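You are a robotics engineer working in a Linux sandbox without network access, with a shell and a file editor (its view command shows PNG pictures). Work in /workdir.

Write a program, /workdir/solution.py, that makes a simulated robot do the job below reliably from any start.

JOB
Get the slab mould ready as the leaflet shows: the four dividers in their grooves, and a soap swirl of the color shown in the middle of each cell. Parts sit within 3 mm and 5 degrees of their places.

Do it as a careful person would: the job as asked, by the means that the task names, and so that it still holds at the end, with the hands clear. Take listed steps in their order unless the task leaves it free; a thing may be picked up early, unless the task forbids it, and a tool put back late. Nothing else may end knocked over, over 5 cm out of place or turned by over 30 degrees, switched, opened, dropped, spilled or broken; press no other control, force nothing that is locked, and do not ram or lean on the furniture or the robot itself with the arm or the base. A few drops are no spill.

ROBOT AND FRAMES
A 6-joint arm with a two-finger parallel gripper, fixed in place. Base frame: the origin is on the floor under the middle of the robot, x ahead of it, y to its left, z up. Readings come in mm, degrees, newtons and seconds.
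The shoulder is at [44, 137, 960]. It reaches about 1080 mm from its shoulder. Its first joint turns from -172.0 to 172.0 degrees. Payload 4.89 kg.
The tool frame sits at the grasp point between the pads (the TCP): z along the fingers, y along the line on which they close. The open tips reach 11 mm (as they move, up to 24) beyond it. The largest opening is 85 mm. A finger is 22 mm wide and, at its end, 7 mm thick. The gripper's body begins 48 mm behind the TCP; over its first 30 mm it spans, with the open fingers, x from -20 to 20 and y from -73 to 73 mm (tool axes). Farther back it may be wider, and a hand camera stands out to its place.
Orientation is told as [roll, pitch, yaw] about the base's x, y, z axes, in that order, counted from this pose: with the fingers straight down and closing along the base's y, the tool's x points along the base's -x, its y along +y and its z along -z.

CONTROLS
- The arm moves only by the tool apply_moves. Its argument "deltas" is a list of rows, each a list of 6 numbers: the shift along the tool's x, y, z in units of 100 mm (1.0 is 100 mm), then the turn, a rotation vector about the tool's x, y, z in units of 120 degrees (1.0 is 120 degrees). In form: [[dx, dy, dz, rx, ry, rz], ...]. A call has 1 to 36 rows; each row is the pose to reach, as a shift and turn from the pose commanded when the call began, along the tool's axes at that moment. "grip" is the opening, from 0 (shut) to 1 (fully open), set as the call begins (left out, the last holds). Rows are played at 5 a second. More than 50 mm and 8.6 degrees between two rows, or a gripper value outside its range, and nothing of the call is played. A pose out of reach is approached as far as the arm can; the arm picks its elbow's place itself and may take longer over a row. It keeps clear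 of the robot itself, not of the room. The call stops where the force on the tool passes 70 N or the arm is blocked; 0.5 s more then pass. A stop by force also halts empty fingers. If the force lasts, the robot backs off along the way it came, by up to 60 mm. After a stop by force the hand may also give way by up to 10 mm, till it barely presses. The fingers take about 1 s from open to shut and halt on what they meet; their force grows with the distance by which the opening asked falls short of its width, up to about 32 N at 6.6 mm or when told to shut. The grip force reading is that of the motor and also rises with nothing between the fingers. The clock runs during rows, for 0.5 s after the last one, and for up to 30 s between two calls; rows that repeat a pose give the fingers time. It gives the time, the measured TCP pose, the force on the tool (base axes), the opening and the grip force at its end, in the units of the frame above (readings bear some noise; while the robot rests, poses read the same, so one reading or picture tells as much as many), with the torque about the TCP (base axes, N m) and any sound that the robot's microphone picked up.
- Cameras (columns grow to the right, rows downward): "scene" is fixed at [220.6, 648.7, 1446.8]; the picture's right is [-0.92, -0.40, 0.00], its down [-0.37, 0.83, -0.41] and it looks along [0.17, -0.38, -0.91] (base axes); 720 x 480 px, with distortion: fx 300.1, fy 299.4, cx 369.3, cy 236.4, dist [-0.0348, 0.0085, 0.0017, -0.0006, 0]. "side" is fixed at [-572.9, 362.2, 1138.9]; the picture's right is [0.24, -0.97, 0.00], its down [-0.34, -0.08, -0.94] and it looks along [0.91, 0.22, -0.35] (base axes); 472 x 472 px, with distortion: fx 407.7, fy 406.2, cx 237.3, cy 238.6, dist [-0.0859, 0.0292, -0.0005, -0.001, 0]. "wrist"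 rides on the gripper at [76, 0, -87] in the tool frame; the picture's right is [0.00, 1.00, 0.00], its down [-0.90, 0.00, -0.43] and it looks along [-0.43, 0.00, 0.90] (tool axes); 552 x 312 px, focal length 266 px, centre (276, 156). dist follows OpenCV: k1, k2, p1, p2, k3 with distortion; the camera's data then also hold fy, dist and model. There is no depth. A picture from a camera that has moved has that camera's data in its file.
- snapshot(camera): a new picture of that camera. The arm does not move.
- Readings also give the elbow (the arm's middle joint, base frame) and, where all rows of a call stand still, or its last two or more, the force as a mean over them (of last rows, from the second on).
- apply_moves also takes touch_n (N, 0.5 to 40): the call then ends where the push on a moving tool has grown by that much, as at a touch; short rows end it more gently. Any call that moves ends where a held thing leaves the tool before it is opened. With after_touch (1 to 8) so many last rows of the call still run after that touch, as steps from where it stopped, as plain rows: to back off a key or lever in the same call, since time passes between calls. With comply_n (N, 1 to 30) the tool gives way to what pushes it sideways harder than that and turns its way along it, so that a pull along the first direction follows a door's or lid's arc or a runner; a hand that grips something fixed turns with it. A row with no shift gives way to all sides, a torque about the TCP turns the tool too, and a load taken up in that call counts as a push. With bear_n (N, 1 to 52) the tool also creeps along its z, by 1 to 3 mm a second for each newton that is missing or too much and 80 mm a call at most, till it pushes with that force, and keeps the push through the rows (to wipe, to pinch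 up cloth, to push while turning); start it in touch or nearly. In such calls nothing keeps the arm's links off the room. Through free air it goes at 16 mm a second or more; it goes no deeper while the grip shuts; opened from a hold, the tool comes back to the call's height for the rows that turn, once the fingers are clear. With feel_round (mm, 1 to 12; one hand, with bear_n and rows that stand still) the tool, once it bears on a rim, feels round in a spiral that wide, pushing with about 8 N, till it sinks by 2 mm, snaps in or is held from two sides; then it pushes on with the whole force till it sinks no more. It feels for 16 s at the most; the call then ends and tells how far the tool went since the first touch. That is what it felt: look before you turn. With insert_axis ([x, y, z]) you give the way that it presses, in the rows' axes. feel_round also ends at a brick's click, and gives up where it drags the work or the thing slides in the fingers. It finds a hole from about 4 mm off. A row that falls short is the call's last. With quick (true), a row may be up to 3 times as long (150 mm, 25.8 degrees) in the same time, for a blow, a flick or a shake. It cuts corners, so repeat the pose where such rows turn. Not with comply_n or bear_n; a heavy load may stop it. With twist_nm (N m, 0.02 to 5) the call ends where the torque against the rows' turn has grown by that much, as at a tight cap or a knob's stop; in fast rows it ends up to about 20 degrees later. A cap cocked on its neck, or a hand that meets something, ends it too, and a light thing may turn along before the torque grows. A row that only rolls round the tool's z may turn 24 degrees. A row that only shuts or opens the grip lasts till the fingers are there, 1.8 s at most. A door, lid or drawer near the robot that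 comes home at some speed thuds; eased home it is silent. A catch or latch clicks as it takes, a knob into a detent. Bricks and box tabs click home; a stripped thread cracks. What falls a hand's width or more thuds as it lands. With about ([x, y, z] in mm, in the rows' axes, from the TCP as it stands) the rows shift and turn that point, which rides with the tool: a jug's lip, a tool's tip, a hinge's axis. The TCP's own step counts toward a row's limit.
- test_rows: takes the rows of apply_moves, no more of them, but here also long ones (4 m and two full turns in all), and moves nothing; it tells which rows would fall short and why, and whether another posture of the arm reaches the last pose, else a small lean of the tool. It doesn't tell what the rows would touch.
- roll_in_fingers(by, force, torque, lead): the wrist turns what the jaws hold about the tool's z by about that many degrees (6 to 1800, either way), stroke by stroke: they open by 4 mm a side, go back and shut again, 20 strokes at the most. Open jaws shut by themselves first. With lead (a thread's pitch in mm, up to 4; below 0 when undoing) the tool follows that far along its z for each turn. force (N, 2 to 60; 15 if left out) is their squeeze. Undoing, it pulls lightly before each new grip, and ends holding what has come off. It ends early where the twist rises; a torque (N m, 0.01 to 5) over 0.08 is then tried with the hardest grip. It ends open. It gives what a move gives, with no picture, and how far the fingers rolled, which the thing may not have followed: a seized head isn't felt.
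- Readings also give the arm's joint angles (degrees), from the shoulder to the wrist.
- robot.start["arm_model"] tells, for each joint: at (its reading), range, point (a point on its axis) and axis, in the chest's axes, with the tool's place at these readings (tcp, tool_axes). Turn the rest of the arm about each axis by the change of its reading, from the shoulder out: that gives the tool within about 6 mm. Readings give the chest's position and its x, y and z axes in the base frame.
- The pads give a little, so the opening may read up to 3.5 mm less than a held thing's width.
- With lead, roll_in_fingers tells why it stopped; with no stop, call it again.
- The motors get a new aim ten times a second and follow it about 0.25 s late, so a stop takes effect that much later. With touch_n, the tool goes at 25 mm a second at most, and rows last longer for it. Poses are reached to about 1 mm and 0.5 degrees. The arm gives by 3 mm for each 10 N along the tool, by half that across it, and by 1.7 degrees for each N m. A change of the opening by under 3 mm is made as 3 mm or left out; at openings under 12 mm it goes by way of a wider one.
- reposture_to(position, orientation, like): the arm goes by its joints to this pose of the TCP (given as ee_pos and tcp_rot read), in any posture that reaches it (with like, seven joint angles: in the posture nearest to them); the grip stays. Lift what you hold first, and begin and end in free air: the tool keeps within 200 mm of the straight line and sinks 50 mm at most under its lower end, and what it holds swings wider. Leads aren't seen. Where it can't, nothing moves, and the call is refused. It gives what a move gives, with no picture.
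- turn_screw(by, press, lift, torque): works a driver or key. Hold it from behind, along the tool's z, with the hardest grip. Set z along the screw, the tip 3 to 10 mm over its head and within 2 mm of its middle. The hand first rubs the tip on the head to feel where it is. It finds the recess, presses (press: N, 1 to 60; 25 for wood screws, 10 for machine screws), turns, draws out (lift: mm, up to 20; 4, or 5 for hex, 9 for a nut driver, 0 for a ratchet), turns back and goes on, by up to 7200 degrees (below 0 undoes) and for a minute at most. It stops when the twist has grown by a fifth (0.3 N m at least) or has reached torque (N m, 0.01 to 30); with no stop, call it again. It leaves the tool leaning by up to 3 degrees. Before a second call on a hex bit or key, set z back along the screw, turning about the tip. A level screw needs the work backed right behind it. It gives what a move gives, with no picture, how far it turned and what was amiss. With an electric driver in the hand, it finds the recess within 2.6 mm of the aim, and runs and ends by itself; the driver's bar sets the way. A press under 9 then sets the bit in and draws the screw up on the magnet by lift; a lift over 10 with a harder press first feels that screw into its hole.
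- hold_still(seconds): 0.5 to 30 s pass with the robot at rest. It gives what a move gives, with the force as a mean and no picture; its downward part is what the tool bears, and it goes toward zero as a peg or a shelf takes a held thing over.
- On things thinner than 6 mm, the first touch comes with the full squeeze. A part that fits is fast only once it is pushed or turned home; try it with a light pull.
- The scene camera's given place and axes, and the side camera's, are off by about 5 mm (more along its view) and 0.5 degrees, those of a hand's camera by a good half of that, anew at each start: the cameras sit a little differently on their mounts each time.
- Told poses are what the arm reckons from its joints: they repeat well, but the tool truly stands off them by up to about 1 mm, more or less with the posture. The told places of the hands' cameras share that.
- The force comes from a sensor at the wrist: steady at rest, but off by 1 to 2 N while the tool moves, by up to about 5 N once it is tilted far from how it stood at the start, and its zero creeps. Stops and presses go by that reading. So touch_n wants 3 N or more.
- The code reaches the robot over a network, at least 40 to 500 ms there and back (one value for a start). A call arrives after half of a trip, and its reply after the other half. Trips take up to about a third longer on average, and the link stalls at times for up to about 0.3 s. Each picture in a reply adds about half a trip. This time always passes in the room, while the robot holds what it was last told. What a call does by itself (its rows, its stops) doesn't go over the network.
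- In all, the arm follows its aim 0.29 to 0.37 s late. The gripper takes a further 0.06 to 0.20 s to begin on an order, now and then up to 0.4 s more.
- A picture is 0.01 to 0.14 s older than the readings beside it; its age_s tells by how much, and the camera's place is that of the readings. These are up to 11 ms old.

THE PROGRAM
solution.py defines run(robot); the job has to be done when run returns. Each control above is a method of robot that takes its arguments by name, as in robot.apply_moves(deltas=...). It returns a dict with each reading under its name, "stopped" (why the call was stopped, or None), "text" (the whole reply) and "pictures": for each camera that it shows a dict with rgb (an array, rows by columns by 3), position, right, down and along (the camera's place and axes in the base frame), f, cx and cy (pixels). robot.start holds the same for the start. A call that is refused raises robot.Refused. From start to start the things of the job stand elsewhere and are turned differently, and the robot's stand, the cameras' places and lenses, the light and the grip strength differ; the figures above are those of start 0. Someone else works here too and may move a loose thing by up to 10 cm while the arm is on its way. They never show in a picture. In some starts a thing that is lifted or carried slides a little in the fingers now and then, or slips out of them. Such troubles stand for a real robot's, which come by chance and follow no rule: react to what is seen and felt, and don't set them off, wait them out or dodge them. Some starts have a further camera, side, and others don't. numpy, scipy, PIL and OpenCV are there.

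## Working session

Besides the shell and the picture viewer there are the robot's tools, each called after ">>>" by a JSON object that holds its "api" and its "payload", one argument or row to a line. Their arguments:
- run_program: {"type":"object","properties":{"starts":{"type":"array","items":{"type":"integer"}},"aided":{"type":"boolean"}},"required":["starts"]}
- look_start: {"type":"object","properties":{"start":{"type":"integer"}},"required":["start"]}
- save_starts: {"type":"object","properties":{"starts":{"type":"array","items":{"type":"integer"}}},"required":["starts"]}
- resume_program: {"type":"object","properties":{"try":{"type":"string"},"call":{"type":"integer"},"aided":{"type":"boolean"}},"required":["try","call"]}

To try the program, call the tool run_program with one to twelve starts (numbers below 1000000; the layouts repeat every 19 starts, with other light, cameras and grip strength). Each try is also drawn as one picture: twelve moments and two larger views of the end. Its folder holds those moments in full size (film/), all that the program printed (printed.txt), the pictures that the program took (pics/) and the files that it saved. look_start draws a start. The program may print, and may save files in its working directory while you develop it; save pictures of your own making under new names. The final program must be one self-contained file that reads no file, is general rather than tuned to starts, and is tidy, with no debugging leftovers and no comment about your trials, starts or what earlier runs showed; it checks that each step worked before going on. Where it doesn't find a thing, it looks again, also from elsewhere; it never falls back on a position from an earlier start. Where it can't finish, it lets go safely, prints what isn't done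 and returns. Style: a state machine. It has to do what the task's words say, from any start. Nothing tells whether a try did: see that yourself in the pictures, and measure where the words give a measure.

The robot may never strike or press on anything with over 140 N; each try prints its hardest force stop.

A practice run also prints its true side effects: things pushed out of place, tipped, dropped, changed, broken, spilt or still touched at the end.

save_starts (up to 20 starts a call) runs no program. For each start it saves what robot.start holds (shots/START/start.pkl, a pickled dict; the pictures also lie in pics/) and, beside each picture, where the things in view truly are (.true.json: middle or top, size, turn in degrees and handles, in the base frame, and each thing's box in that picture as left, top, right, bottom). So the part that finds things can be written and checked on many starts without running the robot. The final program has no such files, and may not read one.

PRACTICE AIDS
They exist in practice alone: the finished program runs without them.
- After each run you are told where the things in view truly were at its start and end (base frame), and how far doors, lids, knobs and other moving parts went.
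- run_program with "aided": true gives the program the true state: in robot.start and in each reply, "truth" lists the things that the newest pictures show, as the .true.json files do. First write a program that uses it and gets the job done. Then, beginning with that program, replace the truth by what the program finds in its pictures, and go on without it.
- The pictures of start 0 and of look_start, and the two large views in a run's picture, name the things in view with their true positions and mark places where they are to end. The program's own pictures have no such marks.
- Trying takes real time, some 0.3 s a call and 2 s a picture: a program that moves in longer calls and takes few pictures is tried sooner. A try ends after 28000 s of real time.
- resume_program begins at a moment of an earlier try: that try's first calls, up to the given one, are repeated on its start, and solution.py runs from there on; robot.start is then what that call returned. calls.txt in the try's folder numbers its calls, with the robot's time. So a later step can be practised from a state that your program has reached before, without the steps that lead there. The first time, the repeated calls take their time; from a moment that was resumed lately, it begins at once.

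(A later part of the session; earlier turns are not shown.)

```bash
cd /workdir; cat src/d_divider.py src/d_stray.py
```

```text
# ---------------------------------------------------------------- dividers

# A divider is held so that the camera looks down on one of its ends.
GRIP_FROM_END, END_IN_VIEW, GRIP_OVER_TOP = 79.0, 73.0, 5.0


def find_dividers(view, kind, centre, reach):
    """Rough poses (middle of the top edge) of the dividers of a kind that stand on a board."""
    image, places = view.plan(at_height(centre, BOARD + TALL / 2), reach, 1.0)
    warmth = tints(cv2.GaussianBlur(image, (0, 0), 0.7))[0]
    blue = (warmth < -0.25).astype(np.uint8)
    if kind == "long":
        mask = blue
    else:
        wood = (warmth > 0.27).astype(np.uint8)
        mask = cv2.morphologyEx(wood, cv2.MORPH_CLOSE, disc(16))
        mask &= (warmth <= 0.27) & (cv2.dilate(blue, disc(20)) == 0)
    count, labels = cv2.connectedComponents(cv2.dilate(mask, disc(1)))
    found = []
    for label in range(1, count):
        points = places[(labels == label) & (mask > 0)]
        if len(points) < 300:
            continue
        (x, y), sizes, yaw = cv2.minAreaRect(points[:, :2].astype(np.float32))
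        yaw += 90 * (sizes[1] > sizes[0])
        if 0.8 < max(sizes) / LENGTH[kind] < 1.3 and min(sizes) < 32:
            found.append(np.array([x, y, BOARD + TALL, wrap(yaw, 180)]))
    return found


def side_edges(view, pose, stations, reach):
    """The two long edges of a divider's top, found as a pair at stations along it."""
    rows = []
    for side in (-1, 1):
        points = np.c_[stations, np.full(len(stations), side * THICK / 2), np.zeros(len(stations))]
        steps, profiles, uv, across = edge_profiles(
            view, placed(pose, points), heading(pose[3]), side * heading(pose[3] + 90), reach)
        rows.append((points, np.linalg.norm(slope(profiles), axis=2), uv, across))
    pair, _ = peaks(steps, np.sqrt(rows[0][1][:, ::-1] * rows[1][1]))
    edges = []
    for side, (points, strength, uv, across) in zip((-1, 1), rows):
        offset, height = peaks(steps, strength * (np.abs(steps - side * pair[:, None]) < 1.6))
        good = (height > 6.0) & (np.abs(offset - side * pair) < 1.1)
        edges.append((points[good], (uv + offset[:, None] * across)[good], across[good]))
    return Edges(*(np.concatenate(fields) for fields in zip(*edges)))


def fit_top_line(view, pose, stations, reach):
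    """Shifts and turns pose so that its top edge lies on the one seen, or gives None."""
    def moved(x):
        return np.r_[pose[:3] + x[0] * heading(pose[3] + 90), pose[3] + x[1]]

    for reach in (reach, 2):
        edges = side_edges(view, pose, stations, reach)
        if len(edges.points) < 28:
            return None
        pose = moved(least_squares(lambda x: misfit(view, moved(x[:2]), edges) - x[2], np.zeros(3),
                                   loss="cauchy", f_scale=reach / 8).x)
    return pose if np.median(np.abs(misfit(view, pose, edges))) < 1.2 else None


def fit_near_end(view, kind, pose, reach):
    """Slides pose along its length to where its end by the camera gives way to wood, or None."""
    shifts = np.arange(-reach - 3.0, reach + 8.0, 0.1)
    strip = np.mean([view.colours(placed(pose, np.c_[
        shifts - LENGTH[kind] / 2, np.full(len(shifts), y), np.zeros(len(shifts))]))
        for y in (-0.8, 0.0, 0.8)], 0)
    warmth = tints(strip)[0]
    fall = np.nan_to_num(gaussian_filter1d(strip[:, 2] - strip[:, 0], 3, order=1))
    ends = [k for k in range(30, len(shifts) - 80)
            if (warmth[k - 15:k - 8] > 0.3).all() and (warmth[k + 8:k + 80] < 0.25).all()]
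    if not ends:
        return None
    shift = shifts[max(ends, key=lambda k: fall[k])]
    camera = local(pose, view.origin)
    # From beyond the end, the outline is that of the divider's foot.
    shift += max(shift - LENGTH[kind] / 2 - camera[0], 0.0) * TALL / camera[2]
    return np.r_[pose[:3] + shift * heading(pose[3]), pose[3]]


def fit_divider(view, kind, guess):
    """The exact pose of a standing divider, seen from above one of its ends, or None."""
    half = LENGTH[kind] / 2
    pose = fit_top_line(view, guess, np.arange(20 - half, half - 30, 2.0), 7)
    return None if pose is None else fit_near_end(view, kind, pose, 30.0)


def fit_held_divider(view, kind, middle):
    """The pose of the divider in the fingers, whose top has its middle near this tool place."""
    guess = np.r_[view.from_tool(middle), bearing(-view.tool[1][:, 0])]
    return fit_top_line(view, guess, np.arange(8.0, 62.0, 1.5) - LENGTH[kind] / 2, 5)


def is_seated(view, slot, mould):
    """Whether a slot has its divider: a long one shows blue, a short one hides the long ones."""
    def blueness(points):
        return -tints(view.colours(placed(mould, points)))[0]

    u, v, top = slot.place
    camera = local(mould, view.origin)
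    if slot.kind == "long":
        stations = [cell * PITCH[0] + t for cell in (-1, 0, 1) for t in (-26, -22, -18, 18, 22, 26)]
        on, beyond = (blueness([(t, v + out * np.sign(v - camera[1]), top) for t in stations])
                      for out in (0.0, 5.0))
        return np.mean(on > beyond + 0.18) > 0.7
    face = -np.sign(camera[1]) * (PITCH[1] - THICK) / 2
    on, beside = (blueness([(u + out * np.sign(camera[0] - u), face, z)
                            for z in np.arange(top - 32.0, top - 23.0, 1.0)]).mean()
                  for out in (0.0, 11.0))
    return beside > 0.1 and on < 0.6 * beside


# ---------------------------------------------------------------- a divider that has fallen

# Its axes run along its length, through its thickness and up to its top edge.
Plate = namedtuple("Plate", "centre axes")
NOTCH = {"long": (PITCH[0] / 2, 1.0), "short": (PITCH[1] / 2, -1.0)}     # station, and which edge


class LineMap:
    """The straight edges of a view, and for each direction how near a pixel is to one."""

    def __init__(self, view):
        self.view = view
        shown = np.isfinite(view.rgb[..., 0])
        image = np.nan_to_num(130.0 * np.log(view.rgb / 45.0 + 1.0)).clip(0, 255).astype(np.uint8)
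        detector = cv2.createLineSegmentDetector(cv2.LSD_REFINE_STD, 0.7, 0.7, 0.7)
        lines = np.concatenate([detector.detect(image[..., k].copy())[0] for k in (0, 2)])
        lines = lines.reshape(-1, 2, 2)
        col, row = lines.mean(1).astype(int).T
        self.shown = cv2.erode(shown.astype(np.uint8), disc(3), borderValue=0) > 0
        lines = lines[self.shown[row.clip(0, shown.shape[0] - 1), col.clip(0, shown.shape[1] - 1)]]
        way = lines[:, 1] - lines[:, 0]
        angles, lengths = np.degrees(np.arctan2(way[:, 1], way[:, 0])), np.hypot(*way.T)
        self.near = np.zeros((18, *shown.shape), np.float32)
        for k in range(18):
            blank = np.ones(shown.shape, np.uint8)
            fitting = (np.abs(wrap(angles - 10 * k, 180)) < 6 + 100 / lengths) & (lengths > 5)
            cv2.polylines(blank, list(np.round(lines[fitting]).astype(np.int32)), False, 0)
            self.near[k] = np.exp(-cv2.distanceTransform(blank, cv2.DIST_L2, 3).clip(0, 9) ** 2 / 8)
        ends = (lines[lengths > 28] - view.middle) / view.focal
        self.rays = unit(np.concatenate([ends, np.ones((len(ends), 2, 1))], 2) @ view.axes.T)
        smooth = cv2.blur(view.rgb, (3, 3))
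        warmth, shade = tints(smooth)[0], smooth[..., 1]
        grey = np.abs(warmth) < 0.2
        self.paint = {"long": warmth < -0.25, "short": grey & (shade < 1.2 * np.median(shade[grey]))}

    def cells(self, points):
        """Row and column of each point, and whether the picture shows it."""
        col, row = np.moveaxis(np.round(self.view.project(points)).astype(int), -1, 0)
        row, col = row.clip(0, self.shown.shape[0] - 1), col.clip(0, self.shown.shape[1] - 1)
        return row, col, self.shown[row, col]

    def support(self, points, tangents):
        """How well edges through points are borne out, and whether the picture shows them."""
        row, col, shown = self.cells(points)
        way = self.view.project(points + tangents) - self.view.project(points)
        k = np.round(np.degrees(np.arctan2(way[..., 1], way[..., 0])) / 10).astype(int) % 18
        return self.near[k, row, col] * shown, shown

    def painted(self, points, kind):
        row, col, shown = self.cells(points)
        return shown & self.paint[kind][row, col], shown


def share(pairs):
    """The mean over all views and the last axis of (value, shown) pairs, where shown."""
    values, shown = (sum(field.sum(-1) for field in fields) for fields in zip(*pairs))
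    return values / (shown + 0.05 * len(pairs) * pairs[0][0].shape[-1])


def lines_in_space(maps):
    """Middles and directions of the nearly level edges low over the table that the views agree on."""
    middles, ways = [], []
    for a, b in combinations(maps, 2):
        planes = [unit(np.cross(m.rays[:, 0], m.rays[:, 1])) for m in (a, b)]
        way = np.cross(planes[0][:, None], planes[1][None])
        sharp, way = np.linalg.norm(way, axis=2) > 0.15, unit(way + 1e-12)
        offset = b.view.origin - a.view.origin
        ends_a = a.view.origin + a.rays[:, None] * (
            (planes[1] @ offset)[:, None] / np.einsum("ikc,jc->ijk", a.rays, planes[1]))[..., None]
        ends_b = b.view.origin - b.rays[None] * (
            (planes[0] @ offset)[:, None, None] / np.einsum("jkc,ic->ijk", b.rays, planes[0]))[..., None]
        ends = np.concatenate([ends_a, ends_b], 2)
        spans = np.sort((ends * way[:, :, None]).sum(3).reshape(*sharp.shape, 2, 2))
        good = (sharp & (spans[..., 1].min(2) - spans[..., 0].max(2) > 20) & (np.abs(way[..., 2]) < 0.5)
                & (np.abs(ends[..., 2] - TABLE - 48) < 54).all(2) & (np.ptp(spans, axis=(2, 3)) < 240))
        middles.append(ends[good].mean(1))
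        ways.append(way[good])
    return np.concatenate(middles), np.concatenate(ways)


def plate_outline(kind):
    """Points and outward normals of a divider's long edges, its ends and its notches."""
    half, (station, side) = LENGTH[kind] / 2, NOTCH[kind]
    return [np.array(part).transpose(1, 0, 2) for part in (
        [((t, 0, s * TALL / 2), (0, 0, s)) for s in (-1, 1) for t in np.linspace(6 - half, half - 6, 14)],
        [((s * half, 0, t), (s, 0, 0)) for s in (-1, 1) for t in (-14, -5, 5, 14)],
        [((s * station, 0, side * t), (s, 0, 0)) for s in (-1, 1) for t in (5, 10, 15)])]


def silhouette(points, normals, eye):
    """Moves points of the outline to the face of the divider that bounds it as seen from eye."""
    rays = points - eye
    return points - np.sign(rays[..., 1] * (rays * normals).sum(-1))[..., None] * (0, THICK / 2, 0)


def plate_scores(maps, kind, centres, axes):
    """How well each of many poses fits the views: outline, notches, and a plain face within."""
    def posed(vectors):
        return np.einsum("nij,kj->nki", axes, vectors)

    def facing(pairs):
        return share([(value * weight, shown * weight) for (value, shown), weight in zip(pairs, weights)])

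    weights = [np.clip(4 * np.abs((unit(centres - m.view.origin) * axes[:, :, 1]).sum(1, keepdims=True))
                       - 0.4, 0.02, 1) for m in maps]
    eyes = [np.einsum("ni,nij->nj", m.view.origin - centres, axes) for m in maps]
    edges, ends, notches = (
        [m.support(centres[:, None] + np.einsum("nij,nkj->nki", axes, silhouette(points, normals, eye[:, None])),
                   posed(np.cross(normals, (0, 1, 0)))) for m, eye in zip(maps, eyes)]
        for points, normals in plate_outline(kind))
    face = centres[:, None] + posed([(t * LENGTH[kind], 0, z) for z in (-9, 0, 9)
                                     for t in (-0.45, -0.3, -0.08, 0.08, 0.3, 0.45)])
    paint = facing([m.painted(face, kind) for m in maps])
    lined = facing([m.support(face, axes[:, None, :, 0]) for m in maps])
    return (0.45 * share(edges) + 0.3 * facing(ends) + 0.25 * facing(notches)) * paint ** 1.5 * (1 - 0.3 * lined)


def plates_along(maps, kind, middle, way):
    """The best poses, top up and top down, with a long edge on the given line."""
    shifts = np.arange(-84.0, 85.0, 4.0)
    side = unit(np.cross(UP, way))
    ups = np.array([turn(way * roll) @ side for roll in range(0, 360, 8)])
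    points = middle + np.arange(-110.0, 111.0, 10.0)[:, None] * way + TALL * ups[:, None]
    other = share([m.support(points, way) for m in maps])
    other *= share([m.painted(points - TALL / 2 * ups[:, None], kind) for m in maps])
    other *= middle[2] + TALL * ups[:, 2] > TABLE - 4
    poses = [(middle + shift * way + TALL / 2 * up, np.c_[way, np.cross(sign * up, way), sign * up])
             for up in ups[np.argsort(-other)[:4]] for sign in (-1, 1) for shift in shifts]
    scores = plate_scores(maps, kind, *map(np.array, zip(*poses)))
    return scores.max(), Plate(*poses[scores.argmax()])


def refine_plate(views, kind, plate):
    """Fits a divider's pose to its outline in all views."""
    points, normals = np.concatenate(plate_outline(kind)[:2], 1)

    def moved(x):
        return Plate(plate.centre + x[:3], turn(x[3:]) @ plate.axes)

    def misfits(x):
        centre, axes = moved(x)
        return np.concatenate([((e.seen - view.project(centre + e.points @ axes.T)) * e.normals).sum(1)
                               for view, e in zip(views, outlines)] + [0.2 * x])

    for reach in (4, 2):
        outlines = []
        for view in views:
            outer = silhouette(points, normals, (view.origin - plate.centre) @ plate.axes)
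            steps, profiles, uv, across = edge_profiles(
                view, plate.centre + outer @ plate.axes.T, np.cross(normals, (0, 1, 0)) @ plate.axes.T,
                normals @ plate.axes.T, reach)
            offset, height = peaks(steps, np.linalg.norm(slope(profiles), axis=2))
            good = height > 4.0
            outlines.append(Edges(outer[good], (uv + offset[:, None] * across)[good], across[good]))
        plate = moved(least_squares(misfits, np.zeros(6), loss="cauchy", f_scale=reach / 4).x)
    return plate


def find_plates(views, kind):
    """Dividers of a kind that several views show, in any pose: (score, plate), best first."""
    maps = [LineMap(view) for view in views]
    middles, ways = lines_in_space(maps)
    points = middles[:, None] + np.arange(-60.0, 61.0, 8.0)[:, None] * ways[:, None]
    scores = share([m.support(points, ways[:, None]) for m in maps])
    tried, found = [], []
    for k in np.argsort(-scores):
        if scores[k] > 0.35 and len(tried) < 150 and not any(
                np.abs(ways[k] @ way) > 0.9993 and gap(middles[k], middle) < 50
                and np.linalg.norm(np.cross(middles[k] - middle, way)) < 2.5 for middle, way in tried):
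            tried.append((middles[k], ways[k]))
    for _, plate in sorted((plates_along(maps, kind, *line) for line in tried), key=lambda f: -f[0])[:14]:
        plate = refine_plate(views, kind, plate)
        both = np.array([plate.axes, plate.axes * [1, -1, -1]])
        scores = plate_scores(maps, kind, np.array([plate.centre] * 2), both)
        found.append((float(scores.max()), Plate(plate.centre, both[scores.argmax()])))
    found.sort(key=lambda f: -f[0])
    return [(score, plate) for k, (score, plate) in enumerate(found)
            if all(np.linalg.norm(plate.centre - other.centre) > 10 for _, other in found[:k])]
```

```bash
cd /workdir; cat src/e_swirl.py src/f_arm.py src/f_grips.py
```

```text
# ---------------------------------------------------------------- swirls

Swirl = namedtuple("Swirl", "colour centre axis")
SPIRAL_START, SPIRAL_PITCH, SPIRAL_TURNS = 1.95, 4.08, 2.5


def swirl_rims(centre, axis):
    ring = SWIRL_RADIUS * np.array([heading(yaw) for yaw in range(0, 360, 12)])
    rims = np.r_[ring + SWIRL_TALL / 2 * UP, ring - SWIRL_TALL / 2 * UP]
    return centre + rims @ turn(swing_between(UP, axis)).T


def colour_masks(rgb):
    """Where a picture shows soap of each colour, glare and white spiral included."""
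    warmth, redness = tints(cv2.blur(rgb, (5, 5)))
    yellowness = warmth - redness
    masks = {"red": redness > 0.17 + 1.2 * np.abs(yellowness),
             "yellow": (yellowness > 0.22) & (redness > 0.0) & (redness < 0.31 * yellowness),
             "green": (redness < -0.08) & (yellowness > 0.03)}
    return {colour: cv2.morphologyEx(cv2.erode(mask.astype(np.uint8), disc(1)), cv2.MORPH_CLOSE, disc(3))
            for colour, mask in masks.items()}


def spiral_model():
    """Points on a swirl's top, and how white the spiral makes each."""
    ticks = np.arange(-13.6, 13.7, 0.8)
    points = np.array([(x, y, 0.0) for x in ticks for y in ticks if np.hypot(x, y) < 13.7])
    t = np.linspace(0, SPIRAL_TURNS, 900)
    line = (SPIRAL_START + SPIRAL_PITCH * t)[:, None] * np.c_[
        np.cos(2 * np.pi * t), np.sin(2 * np.pi * t), 0 * t]
    off = np.linalg.norm(points[:, None] - line, axis=2).min(1)
    return points, np.exp(-off ** 2 / 2)


SPIRAL_POINTS, SPIRAL_WHITE = spiral_model()


def spiral_scores(view, top, axis, reach):
    """Maps of the plane through top: likeness to the spiral, its spin, and each pixel's place."""
    face, step = turn(swing_between(UP, axis)), 0.7
    ticks = np.arange(-int((reach + 13) / step), int((reach + 13) / step) + 1) * step
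    x, y = np.meshgrid(ticks, ticks)
    places = np.stack([x, y, 0 * x], -1) @ face.T + top
    uv = view.project(places).astype(np.float32)
    white = np.log(cv2.remap(view.rgb[..., 2], uv[..., 0], uv[..., 1], cv2.INTER_LINEAR,
                             borderMode=cv2.BORDER_CONSTANT, borderValue=np.nan) + 30)
    white = np.nan_to_num(white - cv2.GaussianBlur(white, (9, 9), 2.5)).astype(np.float32)
    x, y = np.meshgrid(np.arange(-18, 19) * step, np.arange(-18, 19) * step)
    r = np.hypot(x, y)
    window = ((r > 2) & (r < 11.5)).astype(np.float32)
    wave = window * np.exp(1j * (2 * np.pi * (r - SPIRAL_START) / SPIRAL_PITCH - np.arctan2(y, x)))
    reply = cv2.filter2D(white, -1, wave.real) + 1j * cv2.filter2D(white, -1, wave.imag)
    power = np.maximum(cv2.filter2D(white * white, -1, window), 0) + 2e-4 * window.sum()
    score = np.abs(reply) / np.sqrt(power * window.sum() / 2)
    score[np.linalg.norm(places - top, axis=2) > reach] = 0
    return score, -np.degrees(np.angle(reply)), places


def spiral_match(view, top, axis, reach):
    """The best likeness to the spiral in the plane through top: (score, place, face's axes)."""
    score, spin, places = spiral_scores(view, top, axis, reach)
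    best = np.unravel_index(score.argmax(), score.shape)
    return float(score[best]), places[best], turn(swing_between(UP, axis)) @ turn(UP * spin[best])


def summits(score, least, radius):
    """The (row, column) of a map's peaks over least, no two within radius."""
    score, found = score.astype(np.float32), []
    while score.max() > least:
        found.append(np.unravel_index(score.argmax(), score.shape))
        cv2.circle(score, (int(found[-1][1]), int(found[-1][0])), radius, 0.0, -1)
    return found


def find_swirls(view, centre, reach, known=()):
    """Rough places of swirls other than the known: spirals, and patches of soap colour without one."""
    score, _, places = spiral_scores(view, at_height(centre, BOARD + SWIRL_TALL), UP, reach)
    found = [Swirl(paint_colour(view, places[spot], UP), places[spot] - UP * SWIRL_TALL / 2, UP)
             for spot in summits(score, 0.6, 40)]
    found = [swirl for swirl in found if all(gap(swirl.centre, other.centre) > 15 for other in known)]
    places = view.plan(at_height(centre, BOARD + SWIRL_TALL / 2), reach, 1.0)[1]
    uv = view.project(places).astype(np.float32)
    for colour, mask in colour_masks(view.rgb).items():
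        for swirl in [*found, *known]:
            outline = cv2.convexHull(view.project(swirl_rims(swirl.centre, swirl.axis)).astype(np.int32))
            cv2.fillPoly(mask, [outline], 0)
            cv2.polylines(mask, [outline], True, 0, 7)
        patches = cv2.remap(mask.astype(np.float32), uv[..., 0], uv[..., 1], cv2.INTER_LINEAR)
        found += [Swirl(colour, places[spot], UP)
                  for spot in summits(cv2.GaussianBlur(patches, (0, 0), 9.0), 0.33, 32)]
    return found


def fit_spiral(view, top, face, slack):
    """Refines a spiral's pose; its height may change by about slack. Gives likeness, top, axis."""
    model = (SPIRAL_WHITE - SPIRAL_WHITE.mean()) / SPIRAL_WHITE.std()
    ray = unit(top - view.origin)
    frame = turn(swing_between(UP, -ray))

    def posed(x):
        return top + frame @ x[:3], turn(4 * x[3:]) @ face

    def shades(x):
        place, axes = posed(x)
        uv = view.project(SPIRAL_POINTS @ axes.T + place)
        return map_coordinates(view.rgb[..., 2], uv.T[::-1], order=1, cval=np.nan)

    shown = np.isfinite(shades(np.zeros(6)))
    if shown.mean() < 0.6:
        return 0.0, top, face[:, 2]
    ramp = np.linalg.qr(np.c_[SPIRAL_POINTS[shown, :2], np.ones(shown.sum())])[0]

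    def levelled(values):
        values = np.nan_to_num(values[shown] - np.nanmean(values[shown]))
        return unit(values - ramp @ (ramp.T @ values) + 1e-9)

    wanted = levelled(model)
    x = least_squares(lambda x: np.r_[levelled(shades(x)) - wanted, 0.03 * x[2] / slack],
                      np.zeros(6), max_nfev=30, jac="3-point").x
    place, axes = posed(x)
    return float(levelled(shades(x)) @ wanted), place, axes[:, 2]


def fit_swirl(view, guess, reach, tilts=(0.0,), slack=5.0, least=0.6):
    """The swirl near guess, from the spiral on its nearer end, or None; tilts are tried all round.

    The spiral runs through the soap, so it looks mirrored on the lower end."""
    end = np.sign(guess.axis @ (view.origin - guess.centre)) * SWIRL_TALL / 2
    tried = [turn(swing_between(UP, guess.axis)) @ turn(tilt * heading(yaw)) @ UP
             for tilt in tilts for yaw in (range(0, 360, 45) if tilt else (0,))]
    matches = sorted((spiral_match(view, guess.centre + end * guess.axis, axis, reach) for axis in tried),
                     key=lambda match: -match[0])
    fits = [fit_spiral(view, place, face, slack) for score, place, face in matches[:3] if score > 0.4]
    fits = [fit for fit in fits if angle_between(fit[2], guess.axis) < max(tilts) + 22]
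    if not fits:
        return None
    likeness, top, axis = max(fits, key=lambda fit: fit[0])
    fit_swirl.l=likeness  #DBG
    this_way, mirrored = (spiral_match(view, top, way, 3.0)[0] for way in (axis, -axis))
    if likeness < least or mirrored > this_way:
        return None
    return Swirl(paint_colour(view, top, axis), top - end * axis, axis)


def paint_colour(view, top, axis):
    face = SPIRAL_POINTS @ turn(swing_between(UP, axis)).T + top
    colours = np.nan_to_num(view.colours(face))
    r, g, b = colours[np.argsort(np.ptp(colours, axis=1))[-250:]].mean(0)
    hue = np.degrees(np.arctan2(np.sqrt(3) * (g - b), 2 * r - g - b))
    return "red" if hue < 25 else "yellow" if hue < 80 else "green"


def locate_swirl(views, rough):
    """A swirl that lies in any way near rough, from its spiral or outline in several views, or None."""
    for axis in (UP, -UP):
        guess = Swirl(None, at_height(rough.centre, FLOOR + SWIRL_TALL / 2), axis)
        fits = [fit_swirl(view, guess, 11.0, least=0.82) for view in views]
        fits = [fit for fit in fits if fit and fit.colour == rough.colour]
        if len(fits) > 2 and np.ptp([fit.centre for fit in fits], axis=0).max() < 4:
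            return Swirl(rough.colour, np.median([fit.centre for fit in fits], 0), unit(sum(fit.axis for fit in fits)))
    masks = [colour_masks(view.rgb)[rough.colour] for view in views]
    ticks = np.arange(-46.0, 47.0, 2.0)
    places = np.stack(np.meshgrid(ticks + rough.centre[0], ticks + rough.centre[1],
                                  np.arange(TABLE + 11.0, RIM + 38.0, 3.0)), -1).reshape(-1, 3)
    cover = np.mean([map_coordinates(cv2.GaussianBlur(mask.astype(np.float32), (0, 0), 10.0),
                                     view.project(places).T[::-1], order=1) for view, mask in zip(views, masks)], 0)
    if cover.max() < 0.35:
        return None
    centre = places[np.argmax(cover - 0.006 * np.linalg.norm((places - rough.centre)[:, :2], axis=1))]

    ways = np.array([heading(yaw)[:2] for yaw in range(0, 360, 10)]).T
    outlines = []
    for view, mask in zip(views, masks):
        pixels = np.argwhere(mask)[:, ::-1]
        near = 20.0 * view.focal[0] / ((centre - view.origin) @ view.axes[:, 2])
        pixels = pixels[np.linalg.norm(pixels - view.project(centre), axis=1) < 1.15 * near]
        if len(pixels) > 150:
            outlines.append((view, (pixels @ ways).max(0) + 0.5))
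    if len(outlines) < 2:
        return None

    def misfits(x, start):
        rims = swirl_rims(x[:3], turn(3 * x[3:]) @ start)
        over = np.concatenate([seen - (view.project(rims) @ ways).max(0) for view, seen in outlines])
        return np.r_[np.where(over > 0, over, 0.5 * over), 0.01 * x[3:]]

    def likeness(centre, axis):
        """How well the spirals on the ends bear out a pose."""
        facing = [unit(view.origin - centre) @ axis for view in views]
        return sum(spiral_match(view, centre + np.sign(f) * SWIRL_TALL / 2 * axis, axis, 3.0)[0] ** 2
                   for view, f in zip(views, facing) if abs(f) > 0.2)

    fits = []
    for start in [UP] + [unit(heading(yaw) + (0.2 if yaw % 60 else 1.3) * UP) for yaw in range(0, 360, 30)]:
        fit = least_squares(misfits, np.r_[centre, 0, 0, 0], args=(start,), loss="cauchy", f_scale=0.7, max_nfev=40)
        axis = turn(3 * fit.x[3:]) @ start
        fits += [(fit.cost / len(outlines) - 2 * likeness(fit.x[:3], way), Swirl(rough.colour, fit.x[:3], way))
                 for way in (axis, -axis)]
    swirl = min(fits, key=lambda fit: fit[0])[1]
    squarest = max(views, key=lambda view: abs(unit(view.origin - swirl.centre) @ swirl.axis))
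    return (abs(swirl.axis[2]) > 0.5 and fit_swirl(squarest, swirl, 4.0, slack=3.0)) or swirl

# ---------------------------------------------------------------- the arm

FINGERS_DOWN = np.diag([-1.0, 1.0, -1.0])
FIRST_AXIS = np.array([60.0, 0.0, 960.0])


def tool_axes(yaw, swing=np.zeros(3)):
    """Axes of a tool that heads along yaw, its camera behind it, then swung off the vertical."""
    return turn(swing) @ turn(UP * yaw) @ FINGERS_DOWN


def leaning(yaw, lean):
    """The swing that makes the fingers point ahead along yaw by lean."""
    return heading(yaw - 90) * lean


def arm_posture(place, axes):
    """The first joint's angle and the stretch from shoulder to wrist at this tool pose."""
    wrist = place - 242.0 * axes[:, 2] - FIRST_AXIS
    swivel = bearing(wrist) - np.degrees(np.arcsin(133.3 / max(np.hypot(*wrist[:2]), 140.0)))
    wrist = wrist - 100.0 * unit(np.cross(axes[:, 2], heading(swivel + 90)))
    return swivel, float(np.hypot(wrist @ heading(swivel), wrist[2]))


def outward(place):
    """The heading that points away from the robot at place."""
    return arm_posture(at_height(place, RIM), FINGERS_DOWN)[0]


def nearest_yaw(yaw, towards, period=180.0):
    return towards + wrap(yaw - towards, period)


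def in_reach(place, axes):
    return arm_posture(place, axes)[1] < 803.0


class Arm:
    """Moves the tool along straight legs and keeps track of its commanded pose."""

    def __init__(self, robot):
        self.robot = robot
        self.reply = robot.start
        self.place, self.axes = self.measured()

    def measured(self):
        turned = Rotation.from_euler("xyz", self.reply["tcp_rot"], degrees=True).as_matrix()
        return np.array(self.reply["ee_pos"], float), turned @ FINGERS_DOWN

    @property
    def opening(self):
        return self.reply["grip_width"]

    @property
    def force(self):
        return np.array(self.reply["ft_force"], float)

    @staticmethod
    def parameters(place, axes):
        """Place, swing and yaw, with the yaw on the branch that the last joint can take."""
        swing = swing_between(-UP, axes[:, 2])
        yaw = bearing(-(turn(-swing) @ axes[:, 0]))
        return np.r_[place, swing, nearest_yaw(yaw, arm_posture(place, axes)[0], 360.0)]

    def go(self, *legs, step=40.0, grip=None, rest=1, **options):
        """Goes through the (place, axes) legs; returns whether it got to the end unstopped."""
        here, poses = self.parameters(self.place, self.axes), []
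        for place, axes in legs:
            there = self.parameters(np.asarray(place, float), axes)
            change = there - here
            count = max(np.linalg.norm(change[:3]) / step,
                        (np.linalg.norm(change[3:6]) + abs(change[6])) / 8.0, 1.0)
            for share in np.linspace(0, 1, int(np.ceil(count - 1e-6)) + 1)[1:]:
                between = here + share * change
                poses.append((between[:3], tool_axes(between[6], between[3:6])))
            here = there
        poses += poses[-1:] * rest
        if grip is not None:
            options["grip"] = float(np.clip(grip / FULL_OPENING, 0, 1))
        return all(self.play(poses[k:k + 36], options) for k in range(0, len(poses), 36))

    def play(self, poses, options):
        rows = [np.r_[(place - self.place) @ self.axes / 100,
                      Rotation.from_matrix(self.axes.T @ axes).as_rotvec(degrees=True) / 120].tolist()
                for place, axes in poses]
        self.reply = self.robot.apply_moves(deltas=rows, **options)
        place, axes = self.measured()
        start, (self.place, self.axes) = self.place, poses[-1]
        way = self.place - start
        arrived = not self.reply["stopped"] and np.linalg.norm(place - self.place) < 5
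        if not arrived:
            self.place = start + unit(way + 1e-9) * ((place - start) @ unit(way + 1e-9))
        slip = Rotation.from_matrix(axes @ self.axes.T).as_rotvec(degrees=True)
        if np.linalg.norm(place - self.place) > 3 or np.linalg.norm(slip) > 1.5:
            self.place, self.axes = place, axes
        elif arrived and np.linalg.norm(way) > 30:
            self.place = self.place + 0.3 * (place - self.place)
            self.axes = turn(0.3 * slip) @ self.axes
        return arrived

    def shift(self, vector, **options):
        return self.go((self.place + vector, self.axes), **options)

    def set_grip(self, opening, rest=5):
        self.shift(np.zeros(3), grip=opening, rest=rest)



# ---------------------------------------------------------------- ways to take hold

# place is the shallowest that the TCP may be for a hold; width is what the fingers then shut on.
Grip = namedtuple("Grip", "place axes opening width cost")
FINGER_THICK = 13.5             # from 5 mm over its tip
SCOOP_SLANT = 38.0              # of the fingers against a divider that they scoop up
SWIRL_DEPTH = 18.0              # of a held swirl's middle, along the fingers


def hand_points(grip):
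    """Points of the hand that may meet something as it takes a grip."""
    inner, depth = grip.opening / 2, tip_depth(grip.opening)
    fingers = [(x, y, depth) for x in range(-11, 12, 4) for y in np.linspace(inner + 7, grip.width / 2 + 1, 6)]
    fingers += [(x, inner + y, depth - up) for up in range(5, 42, 6) for x in (-11, 0, 11)
                for y in (0.0, 7.0, 10.5, FINGER_THICK)]
    body = [(x, y, z) for x in (-20, 0, 20) for y, z in ((inner + 25, -15), (58, -40), (72, -50))]
    half = np.array(fingers + body + [(60, 20, -62), (100, 20, -70)], float)
    return grip.place + np.r_[half, half * [1, -1, 1]] @ grip.axes.T


def wrist_spin(place, axes):
    """How far the last joint is from its middle, or infinity where the arm cannot take the pose."""
    spin = abs(Arm.parameters(place, axes)[6] - arm_posture(place, axes)[0])
    return spin if spin < 150 and in_reach(place + 30.0 * UP, axes) else np.inf


def cramping(place, axes):
    """How much too near the wrist would be to the robot's column."""
    return max(330.0 - gap(place - 242.0 * axes[:, 2], FIRST_AXIS), 0.0)


def upright_lean(axis):
    """The lean of the tool that stands up a swirl with this axis in the tool frame."""
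    return -nearest_yaw(np.degrees(np.arctan2(axis[0], -axis[2])), 120.0, 360.0)


def swirl_grips(swirl):
    """Grips across a swirl's round side and, if it lies on that, by its ends."""
    grips = []
    for yaw in bearing(swirl.axis) + np.arange(0.0, 360.0, 10.0):
        askew = abs(heading(yaw + 90) @ swirl.axis)
        if 0.15 < askew < 0.96:
            continue
        for lean in range(-30, 37, 2):
            axes = tool_axes(yaw, leaning(yaw, lean))
            place = swirl.centre - (SWIRL_DEPTH + 0.08 * abs(lean)) * axes[:, 2]
            if askew > 0.5:
                width, cost = SWIRL_TALL, 125.0 + abs(lean)
            else:
                width, cost = 2 * SWIRL_RADIUS, abs(upright_lean(swirl.axis @ axes)) + 100 * askew
            cost += 0.03 * wrist_spin(place, axes) + 0.2 * abs(lean)
            if cost < 200:
                grips += [Grip(place + off * axes[:, 0], axes, width + play, width, cost + 2 * (11 - play + abs(off)))
                          for play in (11.0, 7.0, 4.5) for off in ((0.0, -2.0, 2.0, -4.0, 4.0) if lean == 0 else (0.0,))]
    return grips


def plate_grips(kind, plate):
    """Grips along a divider: by the faces at its upper edge, and by its two long edges."""
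    along = plate.axes[:, 0]
    down = unit(along * along[2] - UP)
    rise = plate.axes[:, 2] * -np.sign(plate.axes[:, 2] @ down)
    tilt = angle_between(rise, -down)
    forms = []
    for lean in range(0, 41, 10):
        if -5 < tilt - lean < 40:
            way = turn(along * np.copysign(lean, np.cross(rise, down) @ along)) @ down
            slant = 18.0 / np.cos(np.radians(tilt - lean))
            middle = (TALL - slant) / 2 * rise + 2.0 * way
            forms.append((middle, way, 20.0 + slant * np.sin(np.radians(abs(tilt - lean))), THICK,
                          0.6 * lean + 0.03 * (tilt - lean) ** 2))
    if tilt > 45:
        width = TALL * np.sin(np.radians(tilt))
        forms.append((down * (TALL / 2 * np.cos(np.radians(tilt))), down, width + 18.0, width,
                      0.04 * (90 - tilt) ** 2))
    return [Grip(plate.centre + station * along + tip - tip_depth(opening) * way,
                 np.c_[sign * along, np.cross(way, sign * along), way], opening, width, cost + 0.2 * abs(station))
            for tip, way, opening, width, cost in forms for sign in (-1, 1)
            for station in np.arange(-70.0, 71.0, 10.0) * LENGTH[kind] / 184.0]


def scoop_frame(plate):
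    """For a divider that lies flat: its upward normal, and the way and the closing line of fingers that scoop it."""
    normal = plate.axes[:, 1] * np.sign(plate.axes[2, 1])
    slant = turn(np.cross(plate.axes[:, 2], normal) * SCOOP_SLANT)
    return normal, slant @ -plate.axes[:, 2], slant @ normal


def scoop_grips(plate):
    """Grips that bring one finger under the top edge of a divider that lies flat."""
    normal, way, across = scoop_frame(plate)
    edge = plate.centre + TALL / 2 * plate.axes[:, 2] - THICK / 2 * normal
    opening, grips = 30.0, []
    for sign in (-1, 1):
        for pitch in range(-30, 31, 10):
            axes = turn(across * pitch) @ np.c_[sign * np.cross(across, way), sign * across, way]
            place = (edge + (19.0 - 0.1 * abs(pitch)) * way + (opening / 2 - 3.0) * across
                     - tip_depth(opening) * axes[:, 2])
            cost = abs(pitch) + 0.2 * wrist_spin(place, axes) + 5 * cramping(place, axes)
            grips += [Grip(place + station * plate.axes[:, 0], axes, opening, opening, cost + abs(station))
                      for station in range(-24, 25, 4)]
    return grips
```

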